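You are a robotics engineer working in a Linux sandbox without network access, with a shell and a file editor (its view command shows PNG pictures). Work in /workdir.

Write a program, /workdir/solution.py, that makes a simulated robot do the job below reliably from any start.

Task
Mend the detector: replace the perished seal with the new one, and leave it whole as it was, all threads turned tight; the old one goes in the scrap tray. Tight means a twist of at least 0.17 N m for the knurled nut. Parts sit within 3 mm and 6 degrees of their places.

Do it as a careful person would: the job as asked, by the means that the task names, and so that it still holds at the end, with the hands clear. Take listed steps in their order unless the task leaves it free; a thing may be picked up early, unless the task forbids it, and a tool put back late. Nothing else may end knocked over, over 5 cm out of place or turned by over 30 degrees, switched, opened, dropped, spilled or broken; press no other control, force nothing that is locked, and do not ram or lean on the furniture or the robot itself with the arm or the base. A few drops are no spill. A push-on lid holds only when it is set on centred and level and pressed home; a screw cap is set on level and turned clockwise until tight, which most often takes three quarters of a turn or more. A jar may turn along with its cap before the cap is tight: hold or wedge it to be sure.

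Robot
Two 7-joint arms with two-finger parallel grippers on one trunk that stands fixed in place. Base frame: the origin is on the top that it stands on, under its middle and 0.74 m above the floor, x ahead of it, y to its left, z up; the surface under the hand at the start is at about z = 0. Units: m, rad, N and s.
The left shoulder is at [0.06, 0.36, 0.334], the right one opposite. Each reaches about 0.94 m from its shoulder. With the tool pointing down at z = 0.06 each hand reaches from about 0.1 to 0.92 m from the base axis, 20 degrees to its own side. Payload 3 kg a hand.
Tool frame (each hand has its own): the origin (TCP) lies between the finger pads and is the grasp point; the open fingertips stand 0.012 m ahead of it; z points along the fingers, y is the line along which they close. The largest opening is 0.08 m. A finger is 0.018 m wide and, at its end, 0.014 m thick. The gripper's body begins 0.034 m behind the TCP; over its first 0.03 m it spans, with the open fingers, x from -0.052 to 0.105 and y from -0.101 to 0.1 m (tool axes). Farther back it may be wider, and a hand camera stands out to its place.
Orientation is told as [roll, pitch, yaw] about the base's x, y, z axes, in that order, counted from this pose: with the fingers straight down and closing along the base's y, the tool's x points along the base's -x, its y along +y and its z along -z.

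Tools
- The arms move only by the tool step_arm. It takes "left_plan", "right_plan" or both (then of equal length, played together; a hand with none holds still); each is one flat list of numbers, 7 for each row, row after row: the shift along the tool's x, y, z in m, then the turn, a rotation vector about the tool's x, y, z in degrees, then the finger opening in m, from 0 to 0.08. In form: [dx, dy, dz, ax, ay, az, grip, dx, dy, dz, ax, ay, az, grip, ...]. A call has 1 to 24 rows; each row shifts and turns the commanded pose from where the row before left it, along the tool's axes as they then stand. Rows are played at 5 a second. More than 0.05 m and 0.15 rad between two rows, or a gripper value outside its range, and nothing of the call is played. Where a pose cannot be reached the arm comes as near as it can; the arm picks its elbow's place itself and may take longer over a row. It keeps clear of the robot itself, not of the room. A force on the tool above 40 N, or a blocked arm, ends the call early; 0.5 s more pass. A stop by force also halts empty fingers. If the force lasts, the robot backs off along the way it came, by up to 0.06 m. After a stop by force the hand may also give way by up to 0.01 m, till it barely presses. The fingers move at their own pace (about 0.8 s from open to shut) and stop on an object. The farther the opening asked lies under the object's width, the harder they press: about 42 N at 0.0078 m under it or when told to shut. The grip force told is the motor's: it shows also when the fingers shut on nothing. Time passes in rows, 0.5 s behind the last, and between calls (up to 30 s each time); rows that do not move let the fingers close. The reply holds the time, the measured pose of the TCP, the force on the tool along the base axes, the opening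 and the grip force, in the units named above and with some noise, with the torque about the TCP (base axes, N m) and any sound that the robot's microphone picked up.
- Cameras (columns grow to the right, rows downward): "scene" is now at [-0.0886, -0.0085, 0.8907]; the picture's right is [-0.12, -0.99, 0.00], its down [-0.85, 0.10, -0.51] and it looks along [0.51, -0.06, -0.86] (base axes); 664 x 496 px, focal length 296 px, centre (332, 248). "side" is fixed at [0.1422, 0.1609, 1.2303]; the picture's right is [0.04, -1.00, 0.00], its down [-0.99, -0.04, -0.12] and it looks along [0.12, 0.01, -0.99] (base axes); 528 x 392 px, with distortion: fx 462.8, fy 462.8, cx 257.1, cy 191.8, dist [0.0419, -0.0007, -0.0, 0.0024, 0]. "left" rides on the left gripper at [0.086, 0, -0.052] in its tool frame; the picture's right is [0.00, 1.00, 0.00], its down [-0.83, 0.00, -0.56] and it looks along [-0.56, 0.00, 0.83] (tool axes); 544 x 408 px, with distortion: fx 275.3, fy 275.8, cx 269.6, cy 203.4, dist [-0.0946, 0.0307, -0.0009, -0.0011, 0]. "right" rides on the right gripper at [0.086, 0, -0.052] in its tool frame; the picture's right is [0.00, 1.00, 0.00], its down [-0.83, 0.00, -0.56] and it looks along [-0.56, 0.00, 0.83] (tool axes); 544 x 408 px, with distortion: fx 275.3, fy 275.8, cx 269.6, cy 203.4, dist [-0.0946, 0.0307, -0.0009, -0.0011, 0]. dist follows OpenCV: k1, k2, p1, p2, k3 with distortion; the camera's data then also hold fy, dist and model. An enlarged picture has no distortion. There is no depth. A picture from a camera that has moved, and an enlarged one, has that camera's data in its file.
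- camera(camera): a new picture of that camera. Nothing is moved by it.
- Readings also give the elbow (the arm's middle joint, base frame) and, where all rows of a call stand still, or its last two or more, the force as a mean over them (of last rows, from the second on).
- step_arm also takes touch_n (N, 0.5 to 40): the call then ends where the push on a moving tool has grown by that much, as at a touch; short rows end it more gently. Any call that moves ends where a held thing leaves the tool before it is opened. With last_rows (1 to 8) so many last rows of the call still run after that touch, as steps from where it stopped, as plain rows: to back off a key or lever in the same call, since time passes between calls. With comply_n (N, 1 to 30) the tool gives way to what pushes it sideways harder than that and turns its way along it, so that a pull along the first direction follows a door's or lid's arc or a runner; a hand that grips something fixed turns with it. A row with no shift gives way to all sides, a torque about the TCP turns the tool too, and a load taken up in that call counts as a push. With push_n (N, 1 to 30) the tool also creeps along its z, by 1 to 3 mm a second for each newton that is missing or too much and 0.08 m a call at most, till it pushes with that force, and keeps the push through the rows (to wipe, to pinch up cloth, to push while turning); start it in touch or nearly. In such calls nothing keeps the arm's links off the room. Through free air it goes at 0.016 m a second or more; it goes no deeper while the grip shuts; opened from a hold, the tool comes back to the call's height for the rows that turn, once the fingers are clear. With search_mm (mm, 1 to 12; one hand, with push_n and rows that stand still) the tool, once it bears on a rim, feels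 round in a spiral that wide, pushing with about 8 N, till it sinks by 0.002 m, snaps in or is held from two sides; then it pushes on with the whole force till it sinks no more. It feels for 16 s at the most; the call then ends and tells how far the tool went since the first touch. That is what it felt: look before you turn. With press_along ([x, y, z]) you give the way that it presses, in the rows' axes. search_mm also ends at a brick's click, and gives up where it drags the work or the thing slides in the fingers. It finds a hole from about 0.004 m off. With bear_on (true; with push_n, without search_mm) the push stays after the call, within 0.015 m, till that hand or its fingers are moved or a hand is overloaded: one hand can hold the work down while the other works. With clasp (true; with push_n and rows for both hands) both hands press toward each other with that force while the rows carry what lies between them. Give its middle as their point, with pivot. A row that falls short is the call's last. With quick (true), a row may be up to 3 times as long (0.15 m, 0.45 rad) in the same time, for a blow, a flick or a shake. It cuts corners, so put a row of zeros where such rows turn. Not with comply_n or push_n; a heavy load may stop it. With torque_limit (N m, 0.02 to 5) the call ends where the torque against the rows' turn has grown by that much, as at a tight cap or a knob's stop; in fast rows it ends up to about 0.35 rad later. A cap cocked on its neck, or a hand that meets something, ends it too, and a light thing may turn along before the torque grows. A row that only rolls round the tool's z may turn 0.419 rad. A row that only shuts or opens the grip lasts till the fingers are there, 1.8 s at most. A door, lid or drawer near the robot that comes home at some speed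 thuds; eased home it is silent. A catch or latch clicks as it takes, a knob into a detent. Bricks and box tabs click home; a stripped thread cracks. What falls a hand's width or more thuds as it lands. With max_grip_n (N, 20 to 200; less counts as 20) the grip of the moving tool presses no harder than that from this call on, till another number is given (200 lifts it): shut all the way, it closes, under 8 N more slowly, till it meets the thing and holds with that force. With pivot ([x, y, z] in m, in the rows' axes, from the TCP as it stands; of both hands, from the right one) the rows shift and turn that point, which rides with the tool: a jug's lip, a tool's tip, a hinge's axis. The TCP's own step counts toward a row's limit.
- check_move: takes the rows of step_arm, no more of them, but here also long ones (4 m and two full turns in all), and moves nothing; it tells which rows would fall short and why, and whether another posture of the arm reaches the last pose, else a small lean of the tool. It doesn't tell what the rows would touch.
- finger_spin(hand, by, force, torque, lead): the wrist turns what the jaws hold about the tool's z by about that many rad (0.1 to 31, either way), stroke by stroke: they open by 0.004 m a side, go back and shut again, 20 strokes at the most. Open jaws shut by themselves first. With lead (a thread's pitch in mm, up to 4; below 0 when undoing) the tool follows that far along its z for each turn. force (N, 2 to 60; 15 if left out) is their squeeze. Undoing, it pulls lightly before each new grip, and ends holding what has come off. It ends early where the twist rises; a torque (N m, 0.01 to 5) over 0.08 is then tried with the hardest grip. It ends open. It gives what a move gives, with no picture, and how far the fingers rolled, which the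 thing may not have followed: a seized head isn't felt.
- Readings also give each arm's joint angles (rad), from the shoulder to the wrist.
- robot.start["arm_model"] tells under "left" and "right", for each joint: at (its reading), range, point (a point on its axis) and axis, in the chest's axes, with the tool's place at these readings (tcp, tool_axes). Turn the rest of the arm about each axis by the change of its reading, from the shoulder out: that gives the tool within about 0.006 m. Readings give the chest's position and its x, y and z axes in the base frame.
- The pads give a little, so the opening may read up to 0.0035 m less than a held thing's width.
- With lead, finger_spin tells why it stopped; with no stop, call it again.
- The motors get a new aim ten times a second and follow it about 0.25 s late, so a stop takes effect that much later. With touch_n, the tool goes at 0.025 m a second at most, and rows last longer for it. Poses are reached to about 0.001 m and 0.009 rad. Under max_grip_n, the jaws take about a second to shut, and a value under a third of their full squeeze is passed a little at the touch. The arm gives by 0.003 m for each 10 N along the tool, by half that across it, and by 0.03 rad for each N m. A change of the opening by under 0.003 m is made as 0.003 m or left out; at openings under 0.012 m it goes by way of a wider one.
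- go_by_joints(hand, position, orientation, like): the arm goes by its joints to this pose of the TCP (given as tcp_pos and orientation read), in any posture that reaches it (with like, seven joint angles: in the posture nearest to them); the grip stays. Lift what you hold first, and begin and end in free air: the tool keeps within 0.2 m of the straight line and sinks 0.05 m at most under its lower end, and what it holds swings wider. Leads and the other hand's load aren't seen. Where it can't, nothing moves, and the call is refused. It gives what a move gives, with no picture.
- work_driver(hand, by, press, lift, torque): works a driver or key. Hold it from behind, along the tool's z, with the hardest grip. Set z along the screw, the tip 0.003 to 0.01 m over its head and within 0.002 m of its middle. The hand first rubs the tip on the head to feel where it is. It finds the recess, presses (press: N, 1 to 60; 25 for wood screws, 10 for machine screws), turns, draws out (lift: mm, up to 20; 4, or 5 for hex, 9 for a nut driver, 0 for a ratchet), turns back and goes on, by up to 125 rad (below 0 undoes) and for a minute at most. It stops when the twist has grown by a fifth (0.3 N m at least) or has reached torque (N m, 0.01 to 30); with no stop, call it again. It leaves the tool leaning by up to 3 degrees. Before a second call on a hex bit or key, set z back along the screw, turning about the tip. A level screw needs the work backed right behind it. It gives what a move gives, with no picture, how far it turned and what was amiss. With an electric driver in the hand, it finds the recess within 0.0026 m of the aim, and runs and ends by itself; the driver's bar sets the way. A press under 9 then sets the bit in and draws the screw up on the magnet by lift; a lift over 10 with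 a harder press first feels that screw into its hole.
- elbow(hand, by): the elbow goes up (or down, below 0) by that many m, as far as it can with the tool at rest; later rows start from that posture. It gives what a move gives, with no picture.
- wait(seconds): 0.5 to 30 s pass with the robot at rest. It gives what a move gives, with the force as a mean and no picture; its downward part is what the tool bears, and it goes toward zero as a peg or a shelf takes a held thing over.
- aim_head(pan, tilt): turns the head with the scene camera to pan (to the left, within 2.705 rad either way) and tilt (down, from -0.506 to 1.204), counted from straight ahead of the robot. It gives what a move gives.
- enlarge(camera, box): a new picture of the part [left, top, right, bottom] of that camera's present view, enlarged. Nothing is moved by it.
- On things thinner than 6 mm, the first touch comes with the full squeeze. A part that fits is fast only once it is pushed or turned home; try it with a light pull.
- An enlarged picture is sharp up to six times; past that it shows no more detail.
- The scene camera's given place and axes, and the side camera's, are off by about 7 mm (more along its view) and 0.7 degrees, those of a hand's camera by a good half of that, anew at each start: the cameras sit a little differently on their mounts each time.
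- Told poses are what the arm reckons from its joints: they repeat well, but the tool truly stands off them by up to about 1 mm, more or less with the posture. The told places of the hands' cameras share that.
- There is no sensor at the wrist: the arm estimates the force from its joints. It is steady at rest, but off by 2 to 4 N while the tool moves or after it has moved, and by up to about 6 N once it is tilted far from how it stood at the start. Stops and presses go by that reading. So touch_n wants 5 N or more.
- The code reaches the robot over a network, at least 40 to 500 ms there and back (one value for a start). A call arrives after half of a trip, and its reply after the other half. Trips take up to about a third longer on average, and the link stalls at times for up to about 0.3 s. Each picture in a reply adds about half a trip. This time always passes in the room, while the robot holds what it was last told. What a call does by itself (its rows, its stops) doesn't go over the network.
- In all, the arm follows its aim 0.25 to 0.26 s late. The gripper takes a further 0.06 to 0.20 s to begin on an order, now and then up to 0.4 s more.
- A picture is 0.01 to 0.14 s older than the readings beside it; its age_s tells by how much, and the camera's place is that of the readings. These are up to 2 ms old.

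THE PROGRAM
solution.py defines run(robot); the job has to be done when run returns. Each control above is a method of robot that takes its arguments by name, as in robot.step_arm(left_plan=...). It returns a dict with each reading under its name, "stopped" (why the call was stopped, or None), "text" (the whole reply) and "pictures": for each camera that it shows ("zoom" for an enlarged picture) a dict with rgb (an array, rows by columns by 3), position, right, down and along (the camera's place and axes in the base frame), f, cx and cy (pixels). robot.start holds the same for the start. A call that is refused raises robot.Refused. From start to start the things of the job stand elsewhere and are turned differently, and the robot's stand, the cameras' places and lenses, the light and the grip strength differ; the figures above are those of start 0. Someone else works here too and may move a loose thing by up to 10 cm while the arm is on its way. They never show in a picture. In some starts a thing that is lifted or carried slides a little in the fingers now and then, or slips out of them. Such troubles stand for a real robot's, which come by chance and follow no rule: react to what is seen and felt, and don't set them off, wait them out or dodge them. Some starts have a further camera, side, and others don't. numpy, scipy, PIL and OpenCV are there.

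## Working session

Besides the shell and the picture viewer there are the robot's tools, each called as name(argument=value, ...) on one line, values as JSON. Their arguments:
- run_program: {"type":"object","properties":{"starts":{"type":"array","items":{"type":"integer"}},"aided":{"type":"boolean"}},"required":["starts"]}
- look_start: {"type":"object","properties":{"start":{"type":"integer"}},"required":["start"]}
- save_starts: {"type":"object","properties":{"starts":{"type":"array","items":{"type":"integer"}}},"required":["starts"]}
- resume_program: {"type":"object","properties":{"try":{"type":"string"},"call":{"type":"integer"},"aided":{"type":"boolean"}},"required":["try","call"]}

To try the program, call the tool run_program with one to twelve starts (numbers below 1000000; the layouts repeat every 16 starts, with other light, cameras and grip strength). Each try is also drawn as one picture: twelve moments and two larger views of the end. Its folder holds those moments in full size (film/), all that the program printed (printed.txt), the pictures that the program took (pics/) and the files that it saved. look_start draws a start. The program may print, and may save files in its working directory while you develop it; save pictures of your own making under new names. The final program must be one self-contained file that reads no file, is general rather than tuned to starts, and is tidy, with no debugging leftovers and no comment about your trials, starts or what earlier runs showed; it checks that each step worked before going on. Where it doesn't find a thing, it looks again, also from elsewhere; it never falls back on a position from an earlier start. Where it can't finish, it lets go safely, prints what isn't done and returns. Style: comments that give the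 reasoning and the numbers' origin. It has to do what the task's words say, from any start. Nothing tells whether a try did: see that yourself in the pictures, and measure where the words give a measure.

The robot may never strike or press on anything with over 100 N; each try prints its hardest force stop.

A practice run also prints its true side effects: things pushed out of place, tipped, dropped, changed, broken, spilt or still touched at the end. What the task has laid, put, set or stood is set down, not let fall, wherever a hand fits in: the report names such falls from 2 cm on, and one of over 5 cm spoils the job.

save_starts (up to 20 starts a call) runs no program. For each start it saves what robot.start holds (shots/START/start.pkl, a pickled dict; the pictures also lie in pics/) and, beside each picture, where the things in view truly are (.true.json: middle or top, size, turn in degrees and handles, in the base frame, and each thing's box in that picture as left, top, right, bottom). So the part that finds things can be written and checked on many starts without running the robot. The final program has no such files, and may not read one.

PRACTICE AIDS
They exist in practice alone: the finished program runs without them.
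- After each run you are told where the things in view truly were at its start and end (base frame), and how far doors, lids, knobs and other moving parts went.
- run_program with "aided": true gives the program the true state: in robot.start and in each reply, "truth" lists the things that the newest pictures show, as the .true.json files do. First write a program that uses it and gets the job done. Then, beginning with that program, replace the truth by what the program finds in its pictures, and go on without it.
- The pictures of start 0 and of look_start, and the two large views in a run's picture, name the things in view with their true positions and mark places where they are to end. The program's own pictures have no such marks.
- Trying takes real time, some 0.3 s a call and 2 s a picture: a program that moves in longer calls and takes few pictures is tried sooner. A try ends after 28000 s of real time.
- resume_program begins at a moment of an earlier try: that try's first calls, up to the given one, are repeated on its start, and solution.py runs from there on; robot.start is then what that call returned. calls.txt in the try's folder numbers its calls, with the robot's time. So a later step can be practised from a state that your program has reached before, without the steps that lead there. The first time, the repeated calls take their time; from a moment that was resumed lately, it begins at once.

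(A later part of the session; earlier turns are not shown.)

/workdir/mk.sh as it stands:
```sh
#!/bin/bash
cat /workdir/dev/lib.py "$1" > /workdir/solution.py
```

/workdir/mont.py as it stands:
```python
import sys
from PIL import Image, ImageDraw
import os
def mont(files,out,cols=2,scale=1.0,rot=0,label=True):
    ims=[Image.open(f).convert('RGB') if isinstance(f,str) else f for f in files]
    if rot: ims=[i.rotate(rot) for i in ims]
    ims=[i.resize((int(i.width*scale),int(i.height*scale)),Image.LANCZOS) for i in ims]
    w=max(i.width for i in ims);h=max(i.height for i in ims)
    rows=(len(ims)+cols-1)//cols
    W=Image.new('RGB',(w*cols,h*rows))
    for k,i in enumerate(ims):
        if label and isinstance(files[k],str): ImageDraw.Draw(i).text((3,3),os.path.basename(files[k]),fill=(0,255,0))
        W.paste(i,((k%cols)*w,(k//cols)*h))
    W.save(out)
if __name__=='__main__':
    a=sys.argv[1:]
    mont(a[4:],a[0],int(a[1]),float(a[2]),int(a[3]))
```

```bash
cd /workdir; cat > dev/lib.py <<'E'
import numpy as np, json, pickle
from scipy.spatial.transform import Rotation as Rot
R0=np.diag([-1.,1,-1])
LOG=open('log.txt','w')
def log(*a):
    print(*a,file=LOG,flush=True)
def ori(a): return Rot.from_euler('xyz',a,degrees=True).as_matrix()@R0
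def V(*a): return np.array(a,float)
np.set_printoptions(precision=4,suppress=True,linewidth=200)
def f(v,k=1,d=1): return '['+' '.join(f'{x*k:.{d}f}' for x in v)+']'
class Arm:
    def __init__(s,robot,h,grip=0.08):
        s.robot=robot; s.h=h; s.r=robot.start; s.grip=grip
        if h+'_tcp_pos' not in s.r: s.r=robot.wait(seconds=0.5)
        s.sync()
    def meas(s):
        p=np.array(s.r[s.h+'_tcp_pos']); a=np.degrees(s.r[s.h+'_orientation'])
        sg=1 if s.h=='right' else -1
        az=np.degrees(np.arctan2(p[1]+sg*0.36,p[0]-0.06))
        g=az-sg*np.degrees(s.r[s.h+'_joint angles'][6])
        a[2]+=360*np.round((g-a[2])/360)
        return p,a
    def sync(s): s.p,s.a=s.meas()
    def rep(s,tag='',quiet=False):
        r=s.r;h=s.h
        extra=[l[:90] for l in r['text'].split('\n') if not any(l.startswith(k) for k in ('time_s','left_','right_','chest','head pan','left joints','right joints','stops so','stopped'))]
        p,a=s.meas()
        log(('. ' if quiet and not extra and not r['stopped'] else '')+f"{tag} t={r['time_s']} p={f(p,1000)} a={f(a)} e={f(p-s.p,1000)} F={f(r[h+'_force'])} M={f(r[h+'_moment'],1,2)} w={r[h+'_grip_width']*1000:.1f} gf={r[h+'_grip_force']} q={f(r[h+'_joint angles'],1,2)}", (r['stopped'] or '')[:95], extra or '')
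    def rows(s,p,a,grip,step=0.04,astep=8):
        n=int(max(np.linalg.norm(p-s.p)/step,np.linalg.norm(a-s.a)/astep))+1
        rows=[]
        for i in range(n):
            Ra=ori(s.a+(a-s.a)*i/n); Rb=ori(s.a+(a-s.a)*(i+1)/n)
            rows.append(list(Ra.T@(p-s.p)/n)+list(Rot.from_matrix(Ra.T@Rb).as_rotvec(degrees=True))+[grip])
        return rows
    def play(s,rows,**kw):
        for i in range(0,len(rows),24):
            s.r=s.robot.step_arm(**{s.h+'_plan':[float(x) for row in rows[i:i+24] for x in row]},**kw)
            if s.r['stopped'] or 'out of reach' in s.r['text']: break
    def check(s,kw):
        if 'out of reach' in s.r['text'] or (s.r['stopped'] and not ('touch_n' in kw or 'torque_limit' in kw)): raise SystemError('abort')
        if s.r['stopped']:
            if 'measured one' in s.r['stopped']: s.sync()
            else: s.p=s.meas()[0]
    def move(s,p=None,yaw=None,pitch=None,roll=None,grip=None,step=0.04,astep=8,hold=0,tag=None,**kw):
        p=s.p if p is None else np.array(p,float); a=s.a.copy()
        for i,v in enumerate((roll,pitch,yaw)):
            if v is not None: a[i]=v
        if grip is not None: s.grip=grip
        s.play(s.rows(p,a,s.grip,step,astep)+[[0]*6+[s.grip]]*hold,**kw)
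        s.p,s.a=p,a
        s.rep(tag or 'move',tag is None); s.check(kw)
        return s.r
    def by(s,d,**kw): return s.move(s.p+np.array(d),**kw)
    def jaws(s,w,**kw):
        s.grip=w; s.play([[0]*6+[w]],**kw); s.rep('jaws')
    def wait(s,t=0.5):
        s.r=s.robot.wait(seconds=t); s.rep('wait')
    def call(s,name,**kw):
        s.r=getattr(s.robot,name)(hand=s.h,**kw); s.rep(name); s.sync()
def truth(robot,cam='side',box=None,names=None):
    r=robot.camera(camera=cam) if box is None else robot.enlarge(camera=cam,box=box)
    o=[]
    for t in r.get('truth',[]):
        if (names is None and t['name'] not in('leaflet','scrap tray')) or (names and t['name'] in names): o.append(f"{t['name']} {f(t.get('centre'),1000,0)} y{t.get('yaw'):.0f} t{t.get('tilt')}")
    log('   T','; '.join(o))
    return r
def roll_rows(deg,w,per=24):
    n=int(np.ceil(abs(deg)/per))
    return [[0,0,0,0,0,-deg/n,w]]*n
def roll(A,deg,w,per=24,pre=None,post=None,tag='roll',**kw):
    rows=([[0]*6+[pre]] if pre is not None else [])+roll_rows(deg,w,per)+([[0]*6+[post]] if post is not None else [])
    A.play(rows,**kw); A.a=A.a+V(0,0,deg); A.grip=w if post is None else post
    A.rep(tag); A.check(kw)
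    if A.r['stopped']: A.a[2]=A.meas()[1][2]
def put(A,p,z0,opening,yaw=None,up=0.22):
    A.move(V(p[0],p[1],max(up,A.p[2])),yaw=yaw,roll=0,pitch=0)
    A.move(V(p[0],p[1],z0+0.012))
    A.move(V(p[0],p[1],z0-0.01),touch_n=5,step=0.005,tag='touch')
    A.jaws(opening); A.move(V(p[0],p[1],up))
E
cat > dev/e4.py <<'E'
def run(robot):
    A=Arm(robot,'right',0.019)
    put(A,(0.25,-0.05),0.016,0.04,90)
    A.move(V(0.335,0.181,0.22),yaw=-20,grip=0.031)
    A.move(V(0.335,0.181,0.1715),step=0.02)
    for k in range(8):
        A.play([[0]*6+[0.019]]+roll_rows(263,0.019)+[[0]*6+[0.03]]+roll_rows(-263,0.03)); A.rep('stroke',k not in (0,7)); A.check({})
        if k%2: A.by([0,0,0.0015])
    roll(A,110,0.019,pre=0.019)
    A.by([0,0,0.004],hold=2,tag='pull')
    A.by([0,0,0.03])
    truth(robot,'right',names=['knurled nut'])
    put(A,(0.25,-0.11),0.016,0.04,90)
    A.move(V(0.335,0.14,0.23),grip=0.07)
    truth(robot,'right')
    A.move(V(0.335,0.14,0.157),step=0.02)
    A.jaws(0.044)
    A.by([0,0,0.02],step=0.004,tag='lift')
    A.by([0,0,0.04])
    truth(robot,'right')
    put(A,(0.345,-0.13),0.014,0.07)
    truth(robot,'right')
    A.move(V(0.335,0.14,0.21))
    truth(robot,'right')
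E
./mk.sh dev/e4.py
```

```text
(no output)
```

resume_program(try="005_start0", call=56, aided=true)

```text
start 0: the program crashed; ended at 115 s after 8 calls; force stops 2, the hardest at 44 N; side effects: fob head is still touched; picture: runs/007_start0/film.png
truly, at the start (base frame, m): detector float middle [0.335, 0.14, 0.073], turned -90.0 degrees; seal middle [0.379, -0.017, 0.006], turned -127.0 degrees; sight tube middle [0.335, 0.14, 0.094], turned -90.0 degrees; vent head middle [0.335, 0.14, 0.164], turned -90.0 degrees; knurled nut middle [0.335, 0.181, 0.163], turned -90.0 degrees; knurled nut middle [0.335, 0.099, 0.163], turned -90.0 degrees; perished seal middle [0.335, 0.14, 0.048], turned -90.0 degrees; scrap tray top [0.459, -0.23, 0.004], turned -122.0 degrees; scrap tray middle [0.459, -0.23, 0.011], turned -122.0 degrees; leaflet middle [0.572, 0.515, 0.133], turned -81.0 degrees
truly, at the end (base frame, m): detector float middle [0.335, 0.14, 0.073], turned -90.0 degrees; seal middle [0.379, -0.017, 0.006], turned -127.0 degrees; sight tube middle [0.335, 0.14, 0.094], turned -90.0 degrees; top gasket middle [0.335, 0.14, 0.136], turned -90.0 degrees; vent head middle [0.336, 0.14, 0.164], turned -90.0 degrees; knurled nut middle [0.335, 0.181, 0.163], turned -90.0 degrees; knurled nut middle [0.25, -0.05, 0.008], turned -164.0 degrees; perished seal middle [0.335, 0.14, 0.048], turned -90.0 degrees; scrap tray top [0.459, -0.23, 0.004], turned -122.0 degrees; leaflet middle [0.572, 0.515, 0.133], turned -81.0 degrees
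Traceback (most recent call last):
  File "solution.py", line 87, in run
    A.play([[0]*6+[0.019]]+roll_rows(263,0.019)+[[0]*6+[0.03]]+roll_rows(-263,0.03)); A.rep('stroke',k not in (0,7)); A.check({})
                                                                                                                      ~~~~~~~^^^^
  File "solution.py", line 41, in check
    if 'out of reach' in s.r['text'] or (s.r['stopped'] and not ('touch_n' in kw or 'torque_limit' in kw)): raise SystemError('abort')
                                                                                                            ^^^^^^^^^^^^^^^^^^^^^^^^^^
SystemError: abort
```

```bash
cd /workdir; cat > lg.sh <<'E'
#!/bin/bash
cd /workdir; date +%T; R=$(ls -d runs/* | tail -1); echo $R; ls $R/pics | grep png | tr '\n' ' '; echo; tail -1 $R/calls.txt; cat $R/log.txt | grep -Ev '^\. ' | if [ -z "$1" ]; then sed 's/ q=\[[^]]*\]//'; else cat; fi | head -60
E
./lg.sh
```

```text
11:57:04
runs/007_start0

64 115.0 s step_arm
touch t=106.6 p=[249.0 -49.2 16.2] a=[-0.1 0.0 90.3] e=[-1.0 0.8 10.2] F=[0.2 1.0 0.6] M=[0.00 0.02 0.14] w=23.8 gf=24.8 stopped in row 5 (right hand): the force on the tool passed its limit at 40 N (the readings are 
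jaws t=107.6 p=[249.0 -49.2 16.2] a=[-0.1 0.0 90.3] e=[0.0 0.0 0.0] F=[0.1 1.1 1.1] M=[0.00 -0.02 0.16] w=39.8 gf=0.2  
stroke t=115.0 p=[333.9 178.8 183.8] a=[-2.5 -0.6 -20.4] e=[-1.1 -2.2 12.3] F=[-1.1 0.9 3.0] M=[-0.20 0.03 0.08] w=25.9 gf=0.0 stopped in row 1 (right hand): the force on the tool passed its limit at 44 N (the readings are ls: cannot access 'runs/007_start0/pics': No such file or directory
```

```bash
cd /workdir; python3 - <<'E'
s=open('dev/lib.py').read()
s=s.replace("z0+0.012))","z0+0.006))").replace("z0-0.01),touch_n=5,step=0.005","z0-0.008),touch_n=5,step=0.0012")
open('dev/lib.py','w').write(s)
E
cat > dev/e4.py <<'E'
def run(robot):
    A=Arm(robot,'right',0.019)
    put(A,(0.25,-0.05),0.016,0.04,90)
    A.move(V(0.335,0.181,0.22),yaw=35,grip=0.031)
    A.move(V(0.335,0.181,0.1715),step=0.02)
    for k in range(12):
        A.play(([[0]*6+[0.019]]+roll_rows(110,0.019)+[[0]*6+[0.029]]+roll_rows(-110,0.029))*2); A.rep('stroke',k not in (0,7)); A.check({})
        if k in (0,1,2): truth(robot,'right',names=['knurled nut','vent head'])
        if k%3==2: A.by([0,0,0.0015])
    A.move(yaw=90); A.jaws(0.019)
    A.by([0,0,0.004],hold=2,tag='pull')
    A.by([0,0,0.03])
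    truth(robot,'right',names=['knurled nut'])
    put(A,(0.25,-0.11),0.016,0.04,90)
    A.move(V(0.335,0.14,0.23),grip=0.07)
    truth(robot,'right')
    A.move(V(0.335,0.14,0.157),step=0.02)
    A.jaws(0.044)
    A.by([0,0,0.02],step=0.004,tag='lift')
    A.by([0,0,0.04])
    truth(robot,'right')
    put(A,(0.345,-0.13),0.014,0.07)
    truth(robot,'right')
    A.move(V(0.335,0.14,0.21))
    truth(robot,'right')
E
./mk.sh dev/e4.py
```

```text
(no output)
```

resume_program(try="005_start0", call=56, aided=true)

```text
start 0: the program ran to its end; ended at 236 s after 51 calls; force stops 0; side effects: none; picture: runs/008_start0/film.png
truly, at the start (base frame, m): detector float middle [0.335, 0.14, 0.073], turned -90.0 degrees; seal middle [0.379, -0.017, 0.006], turned -127.0 degrees; sight tube middle [0.335, 0.14, 0.094], turned -90.0 degrees; vent head middle [0.335, 0.14, 0.164], turned -90.0 degrees; knurled nut middle [0.335, 0.181, 0.163], turned -90.0 degrees; knurled nut middle [0.335, 0.099, 0.163], turned -90.0 degrees; perished seal middle [0.335, 0.14, 0.048], turned -90.0 degrees; scrap tray top [0.459, -0.23, 0.004], turned -122.0 degrees; scrap tray middle [0.459, -0.23, 0.011], turned -122.0 degrees; leaflet middle [0.572, 0.515, 0.133], turned -81.0 degrees
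truly, at the end (base frame, m): detector float middle [0.335, 0.14, 0.073], turned -90.0 degrees; seal middle [0.379, -0.017, 0.006], turned -127.0 degrees; sight tube middle [0.335, 0.14, 0.094], turned -90.0 degrees; top gasket middle [0.335, 0.14, 0.136], turned -90.0 degrees; vent head middle [0.346, -0.13, 0.021], turned -90.0 degrees; knurled nut middle [0.251, -0.111, 0.008], turned -75.0 degrees; knurled nut middle [0.25, -0.05, 0.008], turned -164.0 degrees; perished seal middle [0.335, 0.14, 0.048], turned -90.0 degrees; scrap tray top [0.459, -0.23, 0.004], turned -122.0 degrees; scrap tray middle [0.459, -0.23, 0.011], turned -122.0 degrees
```

```bash
cd /workdir; ./lg.sh
```

```text
12:02:13
runs/008_start0
085_right.png 088_right.png 091_right.png 114_right.png 122_right.png 128_right.png 134_right.png 137_right.png 
107 235.8 s camera
touch t=107.4 p=[249.2 -49.4 16.2] a=[0.0 -0.1 90.1] e=[-0.8 0.6 8.2] F=[0.9 0.8 1.7] M=[-0.04 0.17 0.01] w=23.7 gf=24.8 stopped in row 8 (right hand): the force on the tool changed by as much as was asked; the comma 
jaws t=108.4 p=[249.2 -49.4 16.2] a=[0.0 -0.1 90.1] e=[0.0 0.0 0.0] F=[0.8 0.8 2.3] M=[-0.03 0.16 0.00] w=39.7 gf=0.2  
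stroke t=120.7 p=[334.8 180.8 171.2] a=[-0.2 0.0 34.6] e=[-0.2 -0.2 -0.3] F=[0.9 1.0 0.1] M=[-0.04 0.11 -0.01] w=29.3 gf=0.0  
   T vent head [335 140 164] y-90 t0; knurled nut [335 181 163] y116 t0
   T vent head [335 140 164] y-90 t0; knurled nut [335 181 164] y-28 t0
   T vent head [335 140 164] y-90 t0; knurled nut [335 181 165] y-172 t0
stroke t=170.9 p=[335.6 180.0 174.3] a=[-0.3 0.0 34.2] e=[0.6 -1.0 -0.2] F=[-0.1 0.7 -0.2] M=[-0.16 0.06 -0.07] w=29.3 gf=0.0  
jaws t=202.1 p=[334.6 181.2 177.4] a=[0.3 0.2 90.0] e=[-0.4 0.2 -0.1] F=[-2.4 1.5 1.2] M=[-0.07 0.11 -0.16] w=23.7 gf=25.0  
pull t=203.4 p=[334.9 181.1 181.4] a=[0.4 0.2 90.0] e=[-0.1 0.1 -0.1] F=[-0.6 1.8 -2.1] M=[-0.11 0.23 -0.15] w=23.7 gf=24.6  
   T knurled nut [336 180 203] y-75 t0
touch t=211.6 p=[250.2 -111.2 16.7] a=[0.0 -0.1 89.9] e=[0.2 -1.2 8.7] F=[-0.4 -1.3 1.6] M=[0.12 0.02 0.02] w=23.7 gf=24.2 stopped in row 7 (right hand): the force on the tool changed by as much as was asked; the comma 
jaws t=212.6 p=[250.2 -111.2 16.7] a=[0.0 -0.1 89.9] e=[0.0 0.0 0.0] F=[-0.1 -0.7 0.6] M=[0.13 0.01 0.01] w=39.7 gf=0.1  
   T detector float [335 140 73] y-90 t0; seal [379 -17 6] y-127 t0; sight tube [335 140 94] y-90 t0; vent head [335 140 164] y-90 t0; knurled nut [251 -111 8] y-75 t0; perished seal [335 140 48] y-90 t0
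jaws t=220.5 p=[335.1 140.2 156.2] a=[0.1 0.1 89.9] e=[0.1 0.2 -0.8] F=[0.8 0.5 2.0] M=[-0.15 0.12 0.08] w=51.5 gf=41.1  
lift t=222.1 p=[335.2 140.8 176.6] a=[0.1 0.1 89.9] e=[0.2 0.8 -0.4] F=[0.8 0.2 -2.1] M=[0.05 0.07 -0.18] w=51.5 gf=41.9  
   T detector float [335 140 73] y-90 t0; seal [379 -17 6] y-127 t0; sight tube [335 140 94] y-90 t0; top gasket [335 140 136] y-90 t0; vent head [336 141 224] y-90 t0; knurled nut [251 -111 8] y-75 t0; perished seal [335 140 48] y-90 t0
touch t=230.7 p=[345.5 -129.5 13.4] a=[0.1 0.0 89.9] e=[0.5 0.5 7.4] F=[1.7 0.8 0.1] M=[-0.02 0.26 0.07] w=51.5 gf=41.7 stopped in row 8 (right hand): the force on the tool changed by as much as was asked; the comma 
jaws t=231.7 p=[345.6 -129.5 13.4] a=[0.1 0.0 89.9] e=[0.1 0.0 0.0] F=[1.8 1.0 0.2] M=[-0.07 0.26 0.04] w=70.6 gf=0.1  
   T detector float [335 140 73] y-90 t0; seal [379 -17 6] y-127 t0; sight tube [335 140 94] y-90 t0; top gasket [335 140 136] y-90 t0; vent head [346 -130 21] y-90 t0; knurled nut [251 -111 8] y-75 t0; knurled nut [250 -50 8] y-164 t0; perished seal [335 140 48] y-90 t0
   T detector float [335 140 73] y-90 t0; seal [379 -17 6] y-127 t0; sight tube [335 140 94] y-90 t0; top gasket [335 140 136] y-90 t0; vent head [346 -130 21] y-90 t0; knurled nut [251 -111 8] y-75 t0; perished seal [335 140 48] y-90 t0
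```

```bash
cd /workdir; P=runs/008_start0/pics; python3 mont.py /tmp/a.png 2 1 0 $P/122_right.png $P/128_right.png $P/134_right.png $P/137_right.png
```

```text
(no output)
```

View /tmp/a.png

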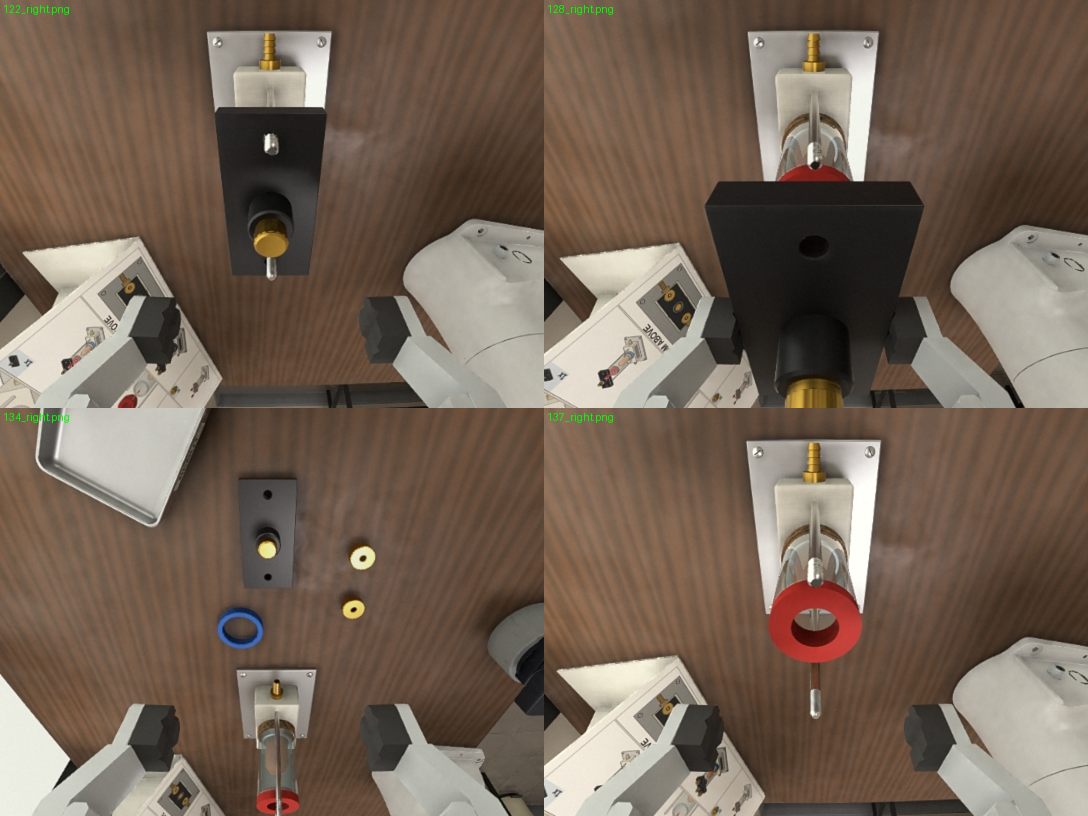

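```bash
cd /workdir; cat >> dev/lib.py <<'E'
def proj(pic,P):
    d=np.array(P)-pic['position']; x=d@pic['right']/(d@pic['along']); y=d@pic['down']/(d@pic['along'])
    k=pic.get('dist',np.zeros(5)); r2=x*x+y*y; g=1+k[0]*r2+k[1]*r2*r2
    return pic['cx']+pic['f']*x*g, pic['cy']+pic.get('fy',pic['f'])*y*g
def zoom(robot,cam,P,size,names=()):
    pic=robot.camera(camera=cam)['pictures'][cam]
    u,v=proj(pic,P); h=size/2*pic['f']/np.linalg.norm(P-pic['position']); H,W=pic['rgb'].shape[:2]; w=h*W/H
    u=np.clip(u,w,W-w); v=np.clip(v,h,H-h)
    return truth(robot,cam,[int(u-w),int(v-h),int(u+w),int(v+h)],names=names)
E
cat > dev/e5.py <<'E'
def run(robot):
    A=Arm(robot,'right',0.07)
    A.move(V(0.335,0.14,0.15),yaw=90)
    A.move(V(0.335,0.14,0.128),step=0.003,touch_n=6,tag='down')
    A.jaws(0.045)
    A.by([0,0,0.008],step=0.001,hold=2,tag='lift')
    truth(robot,'right')
    A.by([0,0,0.06],step=0.01,tag='lift')
    A.by([0,0,0.07])
    truth(robot,'right')
    put(A,(0.17,-0.08),0.074,0.07,up=0.26)
    truth(robot,'right')
    A.move(V(0.335,0.14,0.21),yaw=90)
    zoom(robot,'right',V(0.335,0.14,0.07),0.12,None)
    A.move(V(0.335,0.14,0.20),yaw=0)
    zoom(robot,'right',V(0.335,0.14,0.07),0.12)
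    zoom(robot,'scene',V(0.335,0.14,0.23),0.25)
    A.move(V(0.27,0.14,0.16),yaw=0,pitch=-30)
    zoom(robot,'right',V(0.335,0.14,0.1),0.16)
    A.move(V(0.335,0.14,0.23),yaw=0,pitch=0)
    A.move(V(0.335,0.14,0.21),yaw=90)
E
./mk.sh dev/e5.py
```

```text
(no output)
```

resume_program(try="008_start0", call=107, aided=true)

```text
start 0: the program ran to its end; ended at 269 s after 27 calls; force stops 1, the hardest at 40 N; side effects: none; picture: runs/009_start0/film.png
truly, at the start (base frame, m): detector float middle [0.335, 0.14, 0.073], turned -90.0 degrees; seal middle [0.379, -0.017, 0.006], turned -127.0 degrees; sight tube middle [0.335, 0.14, 0.094], turned -90.0 degrees; vent head middle [0.335, 0.14, 0.164], turned -90.0 degrees; knurled nut middle [0.335, 0.181, 0.163], turned -90.0 degrees; knurled nut middle [0.335, 0.099, 0.163], turned -90.0 degrees; perished seal middle [0.335, 0.14, 0.048], turned -90.0 degrees; scrap tray top [0.459, -0.23, 0.004], turned -122.0 degrees; scrap tray middle [0.459, -0.23, 0.011], turned -122.0 degrees; leaflet middle [0.572, 0.515, 0.133], turned -81.0 degrees
truly, at the end (base frame, m): detector float middle [0.335, 0.14, 0.073], turned -90.0 degrees; seal middle [0.379, -0.017, 0.006], turned -127.0 degrees; sight tube middle [0.171, -0.079, 0.04], turned -90.0 degrees; top gasket middle [0.171, -0.079, 0.082], turned -90.0 degrees; vent head middle [0.346, -0.13, 0.021], turned -90.0 degrees; knurled nut middle [0.251, -0.111, 0.008], turned -75.0 degrees; knurled nut middle [0.25, -0.05, 0.008], turned -164.0 degrees; perished seal middle [0.335, 0.14, 0.048], turned -90.0 degrees; scrap tray top [0.459, -0.23, 0.004], turned -122.0 degrees; scrap tray middle [0.459, -0.23, 0.011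], turned -122.0 degrees
```

```bash
cd /workdir; ./lg.sh
```

```text
12:08:00
runs/009_start0
138_right.png 143_right.png 146_right.png 153_right.png 155_right.png 156_zoom.png 159_right.png 160_zoom.png 161_scene.png 162_zoom.png 164_right.png 165_zoom.png 
134 269.2 s step_arm
down t=239.2 p=[335.0 140.3 129.2] a=[0.1 0.0 89.9] e=[0.0 0.3 1.2] F=[0.0 1.0 2.2] M=[-0.12 0.08 0.09] w=70.6 gf=0.2  
jaws t=240.4 p=[334.9 140.3 129.1] a=[0.1 0.0 89.9] e=[-0.1 0.3 1.1] F=[-0.1 0.9 2.1] M=[-0.14 0.03 0.10] w=49.6 gf=24.8  
lift t=243.2 p=[335.4 139.9 136.5] a=[0.1 0.0 89.9] e=[0.4 -0.1 0.5] F=[-1.2 2.2 -1.0] M=[-0.25 -0.10 -0.23] w=49.6 gf=24.4  
   T detector float [335 140 73] y-90 t0; seal [379 -17 6] y-127 t0; sight tube [336 140 102] y-90 t0; top gasket [336 140 143] y-90 t0; vent head [346 -130 21] y-90 t0; knurled nut [251 -111 8] y-75 t0; perished seal [335 140 48] y-90 t0
lift t=245.4 p=[335.7 140.1 196.8] a=[0.1 0.0 89.9] e=[0.7 0.1 0.8] F=[-0.4 0.7 -2.2] M=[-0.07 -0.15 -0.15] w=49.6 gf=25.3  
   T detector float [335 140 73] y-90 t0; seal [379 -17 6] y-127 t0; sight tube [336 140 232] y-90 t0; top gasket [336 140 274] y-90 t0; vent head [346 -130 21] y-90 t0; knurled nut [251 -111 8] y-75 t0; perished seal [335 140 48] y-90 t0
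touch t=252.9 p=[170.5 -79.4 74.7] a=[-0.3 0.0 89.9] e=[0.5 0.6 8.7] F=[-0.5 -0.1 6.7] M=[0.02 0.23 0.07] w=49.6 gf=25.2 stopped in row 6 (right hand): the force on the tool passed its limit at 40 N (the readings are 
jaws t=254.7 p=[170.5 -79.4 74.6] a=[-0.1 -0.1 90.0] e=[0.0 0.0 -0.1] F=[0.3 1.1 1.1] M=[-0.10 0.02 -0.08] w=69.6 gf=0.1  
   T detector float [335 140 73] y-90 t0; seal [379 -17 6] y-127 t0; sight tube [171 -79 40] y-90 t0; top gasket [171 -79 82] y-90 t0; vent head [346 -130 21] y-90 t0; knurled nut [251 -111 8] y-75 t0; knurled nut [250 -50 8] y-164 t0; perished seal [335 140 48] y-90 t0
   T detector float [335 140 73] y-90 t0; seal [379 -17 6] y-127 t0; sight tube [171 -79 40] y-90 t0; vent head [346 -130 21] y-90 t0; knurled nut [251 -111 8] y-75 t0; perished seal [335 140 48] y-90 t0
   T 
   T 
   T 
```

```bash
cd /workdir; P=runs/009_start0/pics; python3 mont.py /tmp/a.png 2 1 0 $P/156_zoom.png $P/160_zoom.png $P/162_zoom.png $P/165_zoom.png $P/146_right.png $P/153_right.png
```

```text
(no output)
```

View /tmp/a.png

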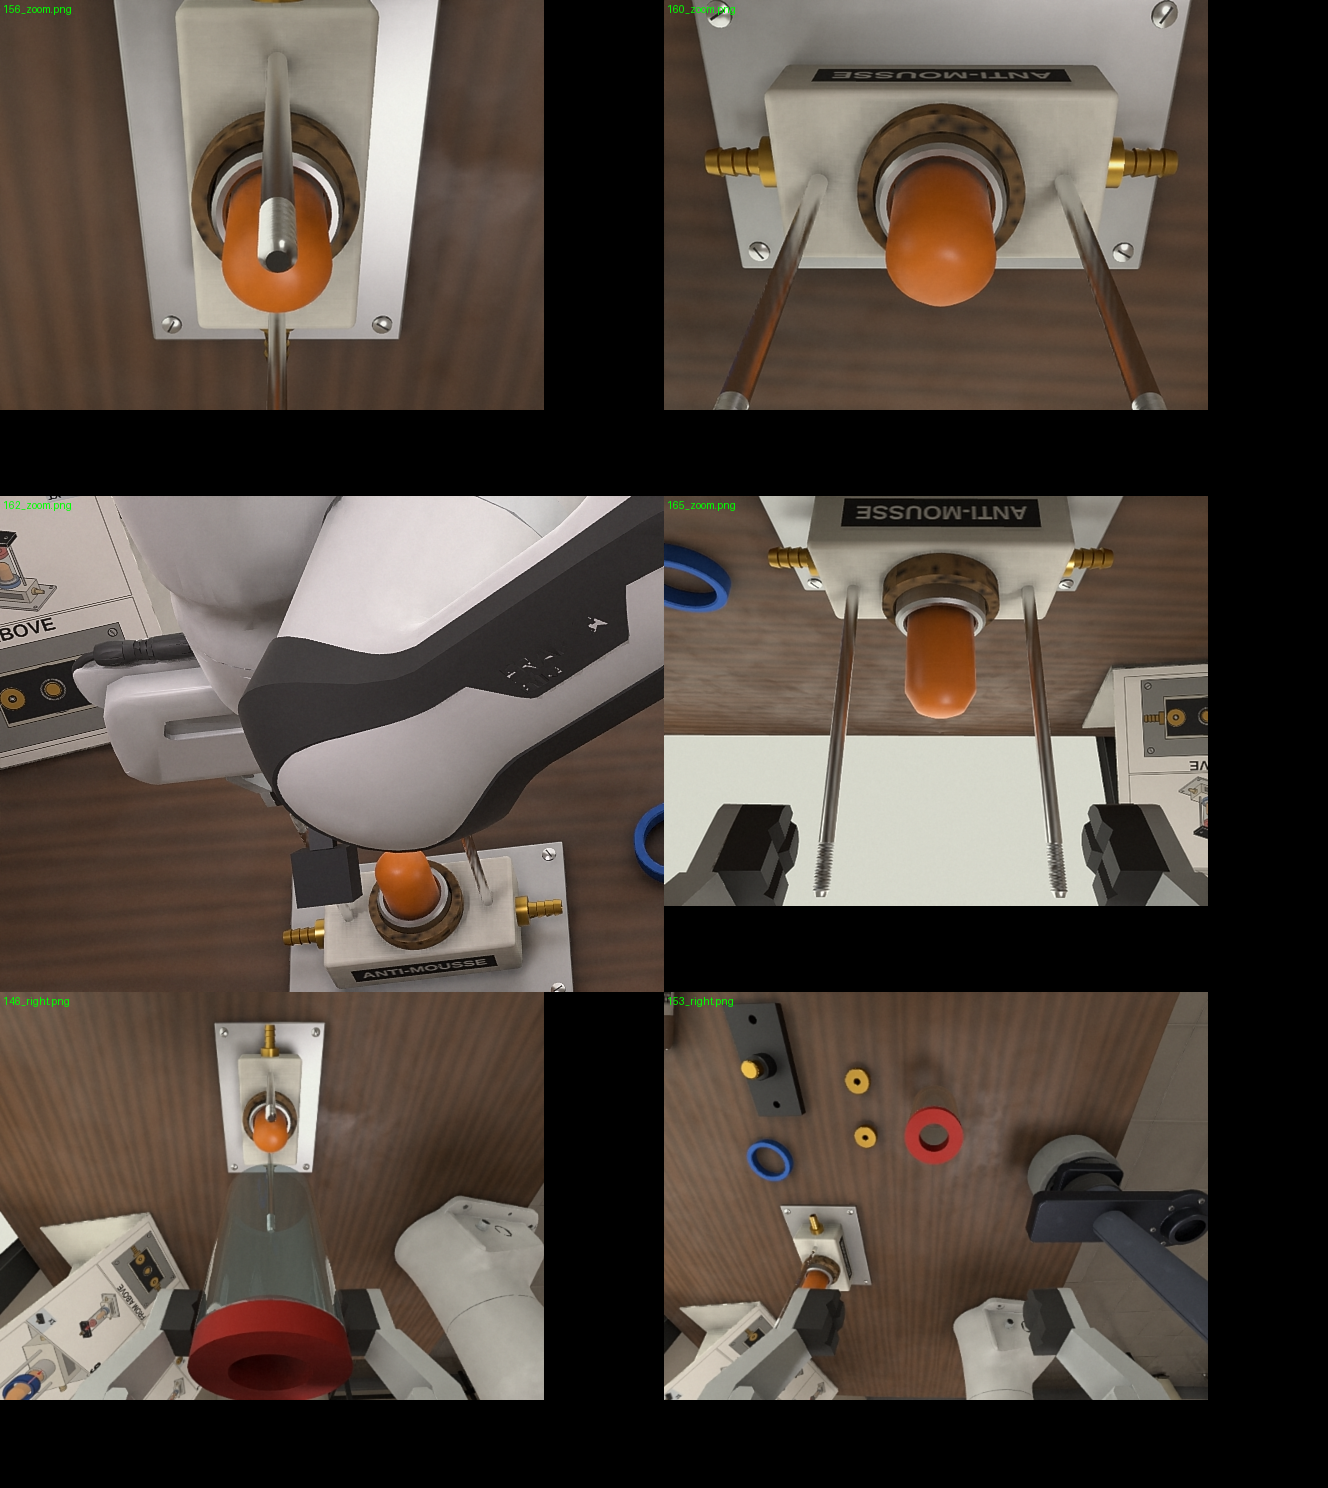

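```bash
cd /workdir; cat > dev/e6.py <<'E'
def run(robot):
    A=Arm(robot,'right'); L=Arm(robot,'left')
    A.move(V(0.48,-0.15,0.42),yaw=0,grip=0.054)
    L.move(V(0.45,0.30,0.50),yaw=-90,pitch=-56)
    L.move(V(0.48,0.20,0.49))
    L.wait()
    P=V(0.48,-0.15,0.47)
    r=zoom(robot,'left',P,0.2); A.wait(); 
    r=zoom(robot,'left',P-V(0,0,0.04),0.08)
    A.move(yaw=90); A.wait()
    r=zoom(robot,'left',P,0.2)
    r=zoom(robot,'left',P-V(0,0,0.04),0.08)
    A.move(yaw=35); A.wait()
    r=zoom(robot,'left',P-V(0,0,0.04),0.08)
    robot.enlarge(camera='right',box=[130,270,260,368])
E
./mk.sh dev/e6.py
```

```text
(no output)
```

run_program(starts=[0])

```text
start 0: the program ran to its end; ended at 17 s after 20 calls; force stops 0; side effects: none; picture: runs/010_start0/film.png
truly, at the start (base frame, m): detector float middle [0.335, 0.14, 0.073], turned -90.0 degrees; seal middle [0.379, -0.017, 0.006], turned -127.0 degrees; sight tube middle [0.335, 0.14, 0.094], turned -90.0 degrees; vent head middle [0.335, 0.14, 0.164], turned -90.0 degrees; knurled nut middle [0.335, 0.181, 0.163], turned -90.0 degrees; knurled nut middle [0.335, 0.099, 0.163], turned -90.0 degrees; perished seal middle [0.335, 0.14, 0.048], turned -90.0 degrees; scrap tray top [0.459, -0.23, 0.004], turned -122.0 degrees; scrap tray middle [0.459, -0.23, 0.011], turned -122.0 degrees; leaflet middle [0.572, 0.515, 0.133], turned -81.0 degrees
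truly, at the end (base frame, m): detector float middle [0.335, 0.14, 0.073], turned -90.0 degrees; seal middle [0.379, -0.017, 0.006], turned -127.0 degrees; sight tube middle [0.335, 0.14, 0.094], turned -90.0 degrees; vent head middle [0.335, 0.14, 0.164], turned -90.0 degrees; knurled nut middle [0.335, 0.181, 0.163], turned -90.0 degrees; knurled nut middle [0.335, 0.099, 0.163], turned -90.0 degrees; perished seal middle [0.335, 0.14, 0.048], turned -90.0 degrees; scrap tray top [0.459, -0.23, 0.004], turned -122.0 degrees; scrap tray middle [0.459, -0.23, 0.011], turned -122.0 degrees
```

```bash
cd /workdir; ./lg.sh; P=$(ls -d runs/* | tail -1)/pics; python3 mont.py /tmp/a.png 3 0.9 180 $P/*zoom.png
```

```text
12:11:50
runs/010_start0
000_left.png 000_right.png 000_scene.png 000_side.png 006_left.png 007_zoom.png 009_left.png 010_zoom.png 014_left.png 015_zoom.png 016_left.png 017_zoom.png 020_left.png 021_zoom.png 023_zoom.png 
20 16.7 s enlarge
wait t=6.7 p=[479.9 199.8 489.9] a=[0.3 -56.0 -90.3] e=[-0.1 -0.2 -0.1] F=[-1.0 0.9 1.8] M=[0.04 -0.06 0.03] w=80.0 gf=0.0  
   T 
wait t=8.1 p=[479.5 -149.7 420.3] a=[0.0 0.0 0.1] e=[-0.5 0.3 0.3] F=[0.4 0.0 0.2] M=[0.02 -0.06 -0.06] w=54.1 gf=0.1  
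   T 
wait t=12.5 p=[480.2 -149.7 420.1] a=[0.1 0.1 89.8] e=[0.2 0.3 0.1] F=[-0.5 1.1 0.4] M=[-0.11 -0.12 -0.01] w=54.1 gf=0.1  
   T 
   T 
wait t=16.2 p=[480.4 -150.1 419.8] a=[0.0 0.1 35.0] e=[0.4 -0.1 -0.2] F=[0.3 1.6 -0.4] M=[-0.15 0.08 0.03] w=54.1 gf=0.0  
   T 
```

View /tmp/a.png

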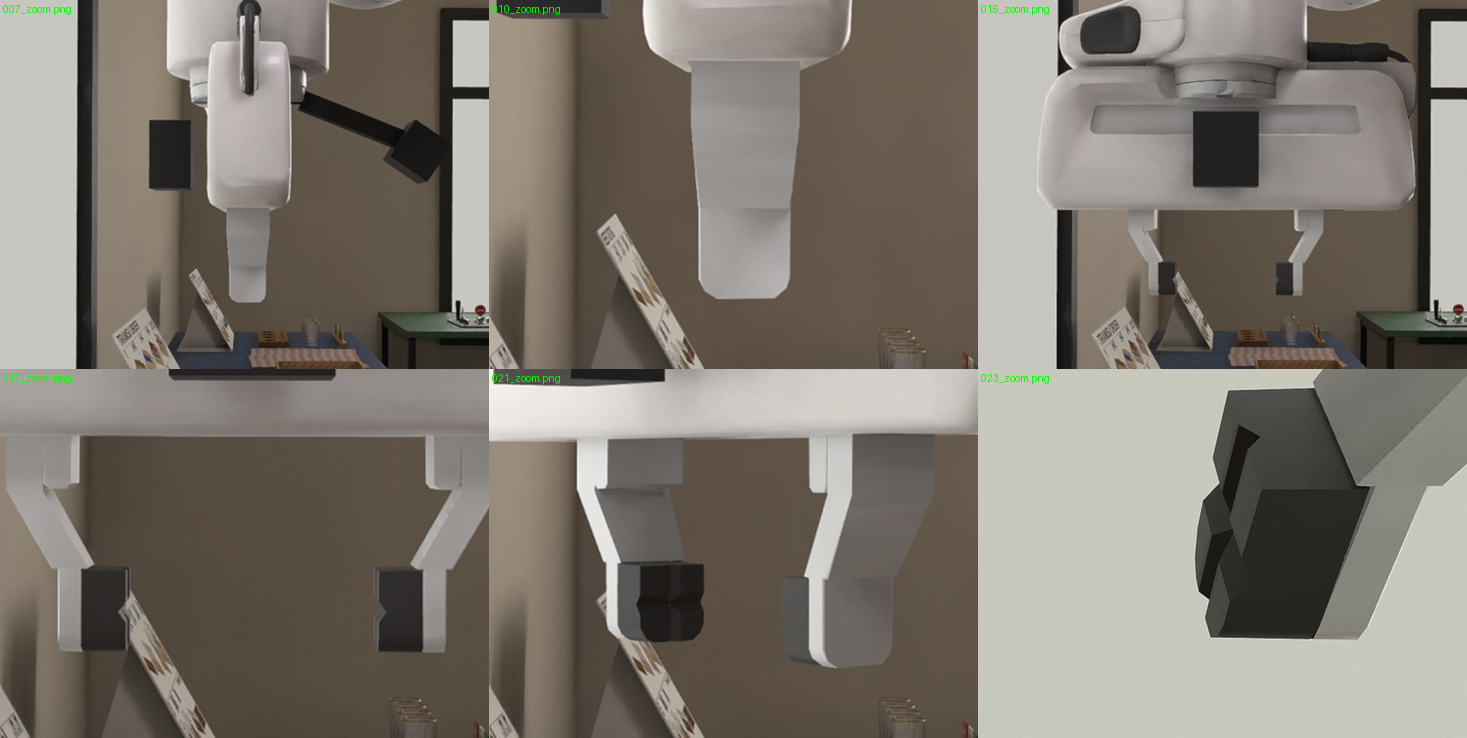

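```bash
cd /workdir; cat > dev/e7.py <<'E'
def run(robot):
    A=Arm(robot,'right',0.062)
    C=V(0.335,0.14,0)
    A.move(C+V(-0.021,0,0.21),yaw=180,pitch=30)
    A.move(C+V(-0.021,0,0.10),step=0.02)
    truth(robot,'right',names=['perished seal','detector float'])
    A.move(C+V(-0.021,0,0.063),step=0.004,touch_n=5,tag='down')
    A.move(C+V(-0.021,0,0.050),step=0.001,touch_n=5,tag='down')
    A.by([0,0,0.001],hold=2,tag='up')
    A.by([0.012,0,0],step=0.001,touch_n=5,tag='fwd')
    A.by([-0.001,0,0],hold=2,tag='back')
    truth(robot,'right',names=['perished seal','detector float'])
    A.jaws(0.048)
    truth(robot,'right',names=['perished seal','detector float'])
    A.by([0,0,0.010],step=0.001,hold=2,tag='lift')
    truth(robot,'right',names=['perished seal','detector float'])
    A.by([0,0,0.07],step=0.005,tag='lift')
    truth(robot,'right',names=['perished seal','detector float'])
    A.by([-0.06,0,0],tag='out')
    A.wait(5)
    truth(robot,'right',names=['perished seal','detector float'])
E
./mk.sh dev/e7.py
```

```text
(no output)
```

resume_program(try="009_start0", call=134, aided=true)

```text
start 0: the program crashed; ended at 287 s after 12 calls; force stops 1, the hardest at 40 N; side effects: none; picture: runs/011_start0/film.png
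truly, at the start (base frame, m): detector float middle [0.335, 0.14, 0.073], turned -90.0 degrees; seal middle [0.379, -0.017, 0.006], turned -127.0 degrees; sight tube middle [0.335, 0.14, 0.094], turned -90.0 degrees; vent head middle [0.335, 0.14, 0.164], turned -90.0 degrees; knurled nut middle [0.335, 0.181, 0.163], turned -90.0 degrees; knurled nut middle [0.335, 0.099, 0.163], turned -90.0 degrees; perished seal middle [0.335, 0.14, 0.048], turned -90.0 degrees; scrap tray top [0.459, -0.23, 0.004], turned -122.0 degrees; scrap tray middle [0.459, -0.23, 0.011], turned -122.0 degrees; leaflet middle [0.572, 0.515, 0.133], turned -81.0 degrees
truly, at the end (base frame, m): detector float middle [0.335, 0.14, 0.073], turned -90.0 degrees; seal middle [0.379, -0.017, 0.006], turned -127.0 degrees; sight tube middle [0.171, -0.079, 0.04], turned -90.0 degrees; top gasket middle [0.171, -0.079, 0.082], turned -90.0 degrees; vent head middle [0.346, -0.13, 0.021], turned -90.0 degrees; knurled nut middle [0.251, -0.111, 0.008], turned -75.0 degrees; knurled nut middle [0.25, -0.05, 0.008], turned -164.0 degrees; perished seal middle [0.335, 0.14, 0.052], turned -88.0 degrees; scrap tray top [0.459, -0.23, 0.004], turned -122.0 degrees; scrap tray middle [0.459, -0.23, 0.011], turned -122.0 degrees; leaflet middle [0.572, 0.515, 0.133], turned -81.0 degrees
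Traceback (most recent call last):
  File "solution.py", line 104, in run
    A.by([0,0,0.010],step=0.001,hold=2,tag='lift')
    ~~~~^^^^^^^^^^^^^^^^^^^^^^^^^^^^^^^^^^^^^^^^^^
  File "solution.py", line 54, in by
    def by(s,d,**kw): return s.move(s.p+np.array(d),**kw)
                             ~~~~~~^^^^^^^^^^^^^^^^^^^^^^
  File "solution.py", line 52, in move
    s.rep(tag or 'move',tag is None); s.check(kw)
                                      ~~~~~~~^^^^
  File "solution.py", line 41, in check
    if 'out of reach' in s.r['text'] or (s.r['stopped'] and not ('touch_n' in kw or 'torque_limit' in kw)): raise SystemError('abort')
                                                                                                            ^^^^^^^^^^^^^^^^^^^^^^^^^^
SystemError: abort
```

```bash
cd /workdir; ./lg.sh; P=$(ls -d runs/* | tail -1)/pics; python3 mont.py /tmp/a.png 3 0.9 0 $P/*right.png
```

```text
12:14:19
runs/011_start0
172_right.png 179_right.png 181_right.png 
146 287.3 s step_arm
   T detector float [335 140 73] y-90 t0; perished seal [335 140 48] y-90 t0
down t=276.8 p=[313.2 140.0 62.9] a=[-0.7 29.9 179.6] e=[-0.8 0.0 -0.1] F=[2.2 0.6 0.9] M=[-0.08 0.22 0.14] w=61.6 gf=0.0  
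down t=279.0 p=[313.2 140.2 57.6] a=[-0.6 29.9 179.6] e=[-0.8 0.2 7.6] F=[3.3 0.3 1.2] M=[-0.10 0.24 0.13] w=61.6 gf=0.0 stopped in row 8 (right hand): the force on the tool changed by as much as was asked; the comma 
up t=280.2 p=[313.5 140.3 58.6] a=[-0.7 29.9 179.6] e=[0.3 0.1 0.0] F=[3.4 0.1 -0.5] M=[-0.10 0.31 0.15] w=61.6 gf=0.1  
fwd t=282.3 p=[317.5 139.9 58.6] a=[-0.7 29.9 179.7] e=[-7.7 -0.3 0.0] F=[0.9 0.3 -0.9] M=[-0.22 0.03 -0.05] w=61.6 gf=0.2 stopped in row 8 (right hand): the force on the tool changed by as much as was asked; the comma 
back t=283.5 p=[316.6 140.1 58.6] a=[-0.7 29.9 179.6] e=[0.1 0.2 0.0] F=[1.3 0.8 -0.7] M=[-0.21 0.08 -0.11] w=61.6 gf=0.1  
   T detector float [335 140 73] y-90 t0; perished seal [335 140 48] y-90 t0
jaws t=284.7 p=[315.7 140.1 58.6] a=[-0.7 29.9 179.7] e=[-0.8 0.2 0.0] F=[-0.6 2.2 -0.5] M=[-0.16 0.14 0.01] w=49.8 gf=9.3  
   T detector float [335 140 73] y-90 t0; perished seal [336 140 48] y-92 t0
lift t=287.3 p=[317.3 139.6 68.8] a=[-0.7 29.9 179.6] e=[0.8 -0.3 0.2] F=[1.7 0.9 -1.3] M=[-0.22 0.23 -0.11] w=47.7 gf=0.0 stopped in row 11 (right hand): the held thing left the tool; the commanded pose is now the mea 
```

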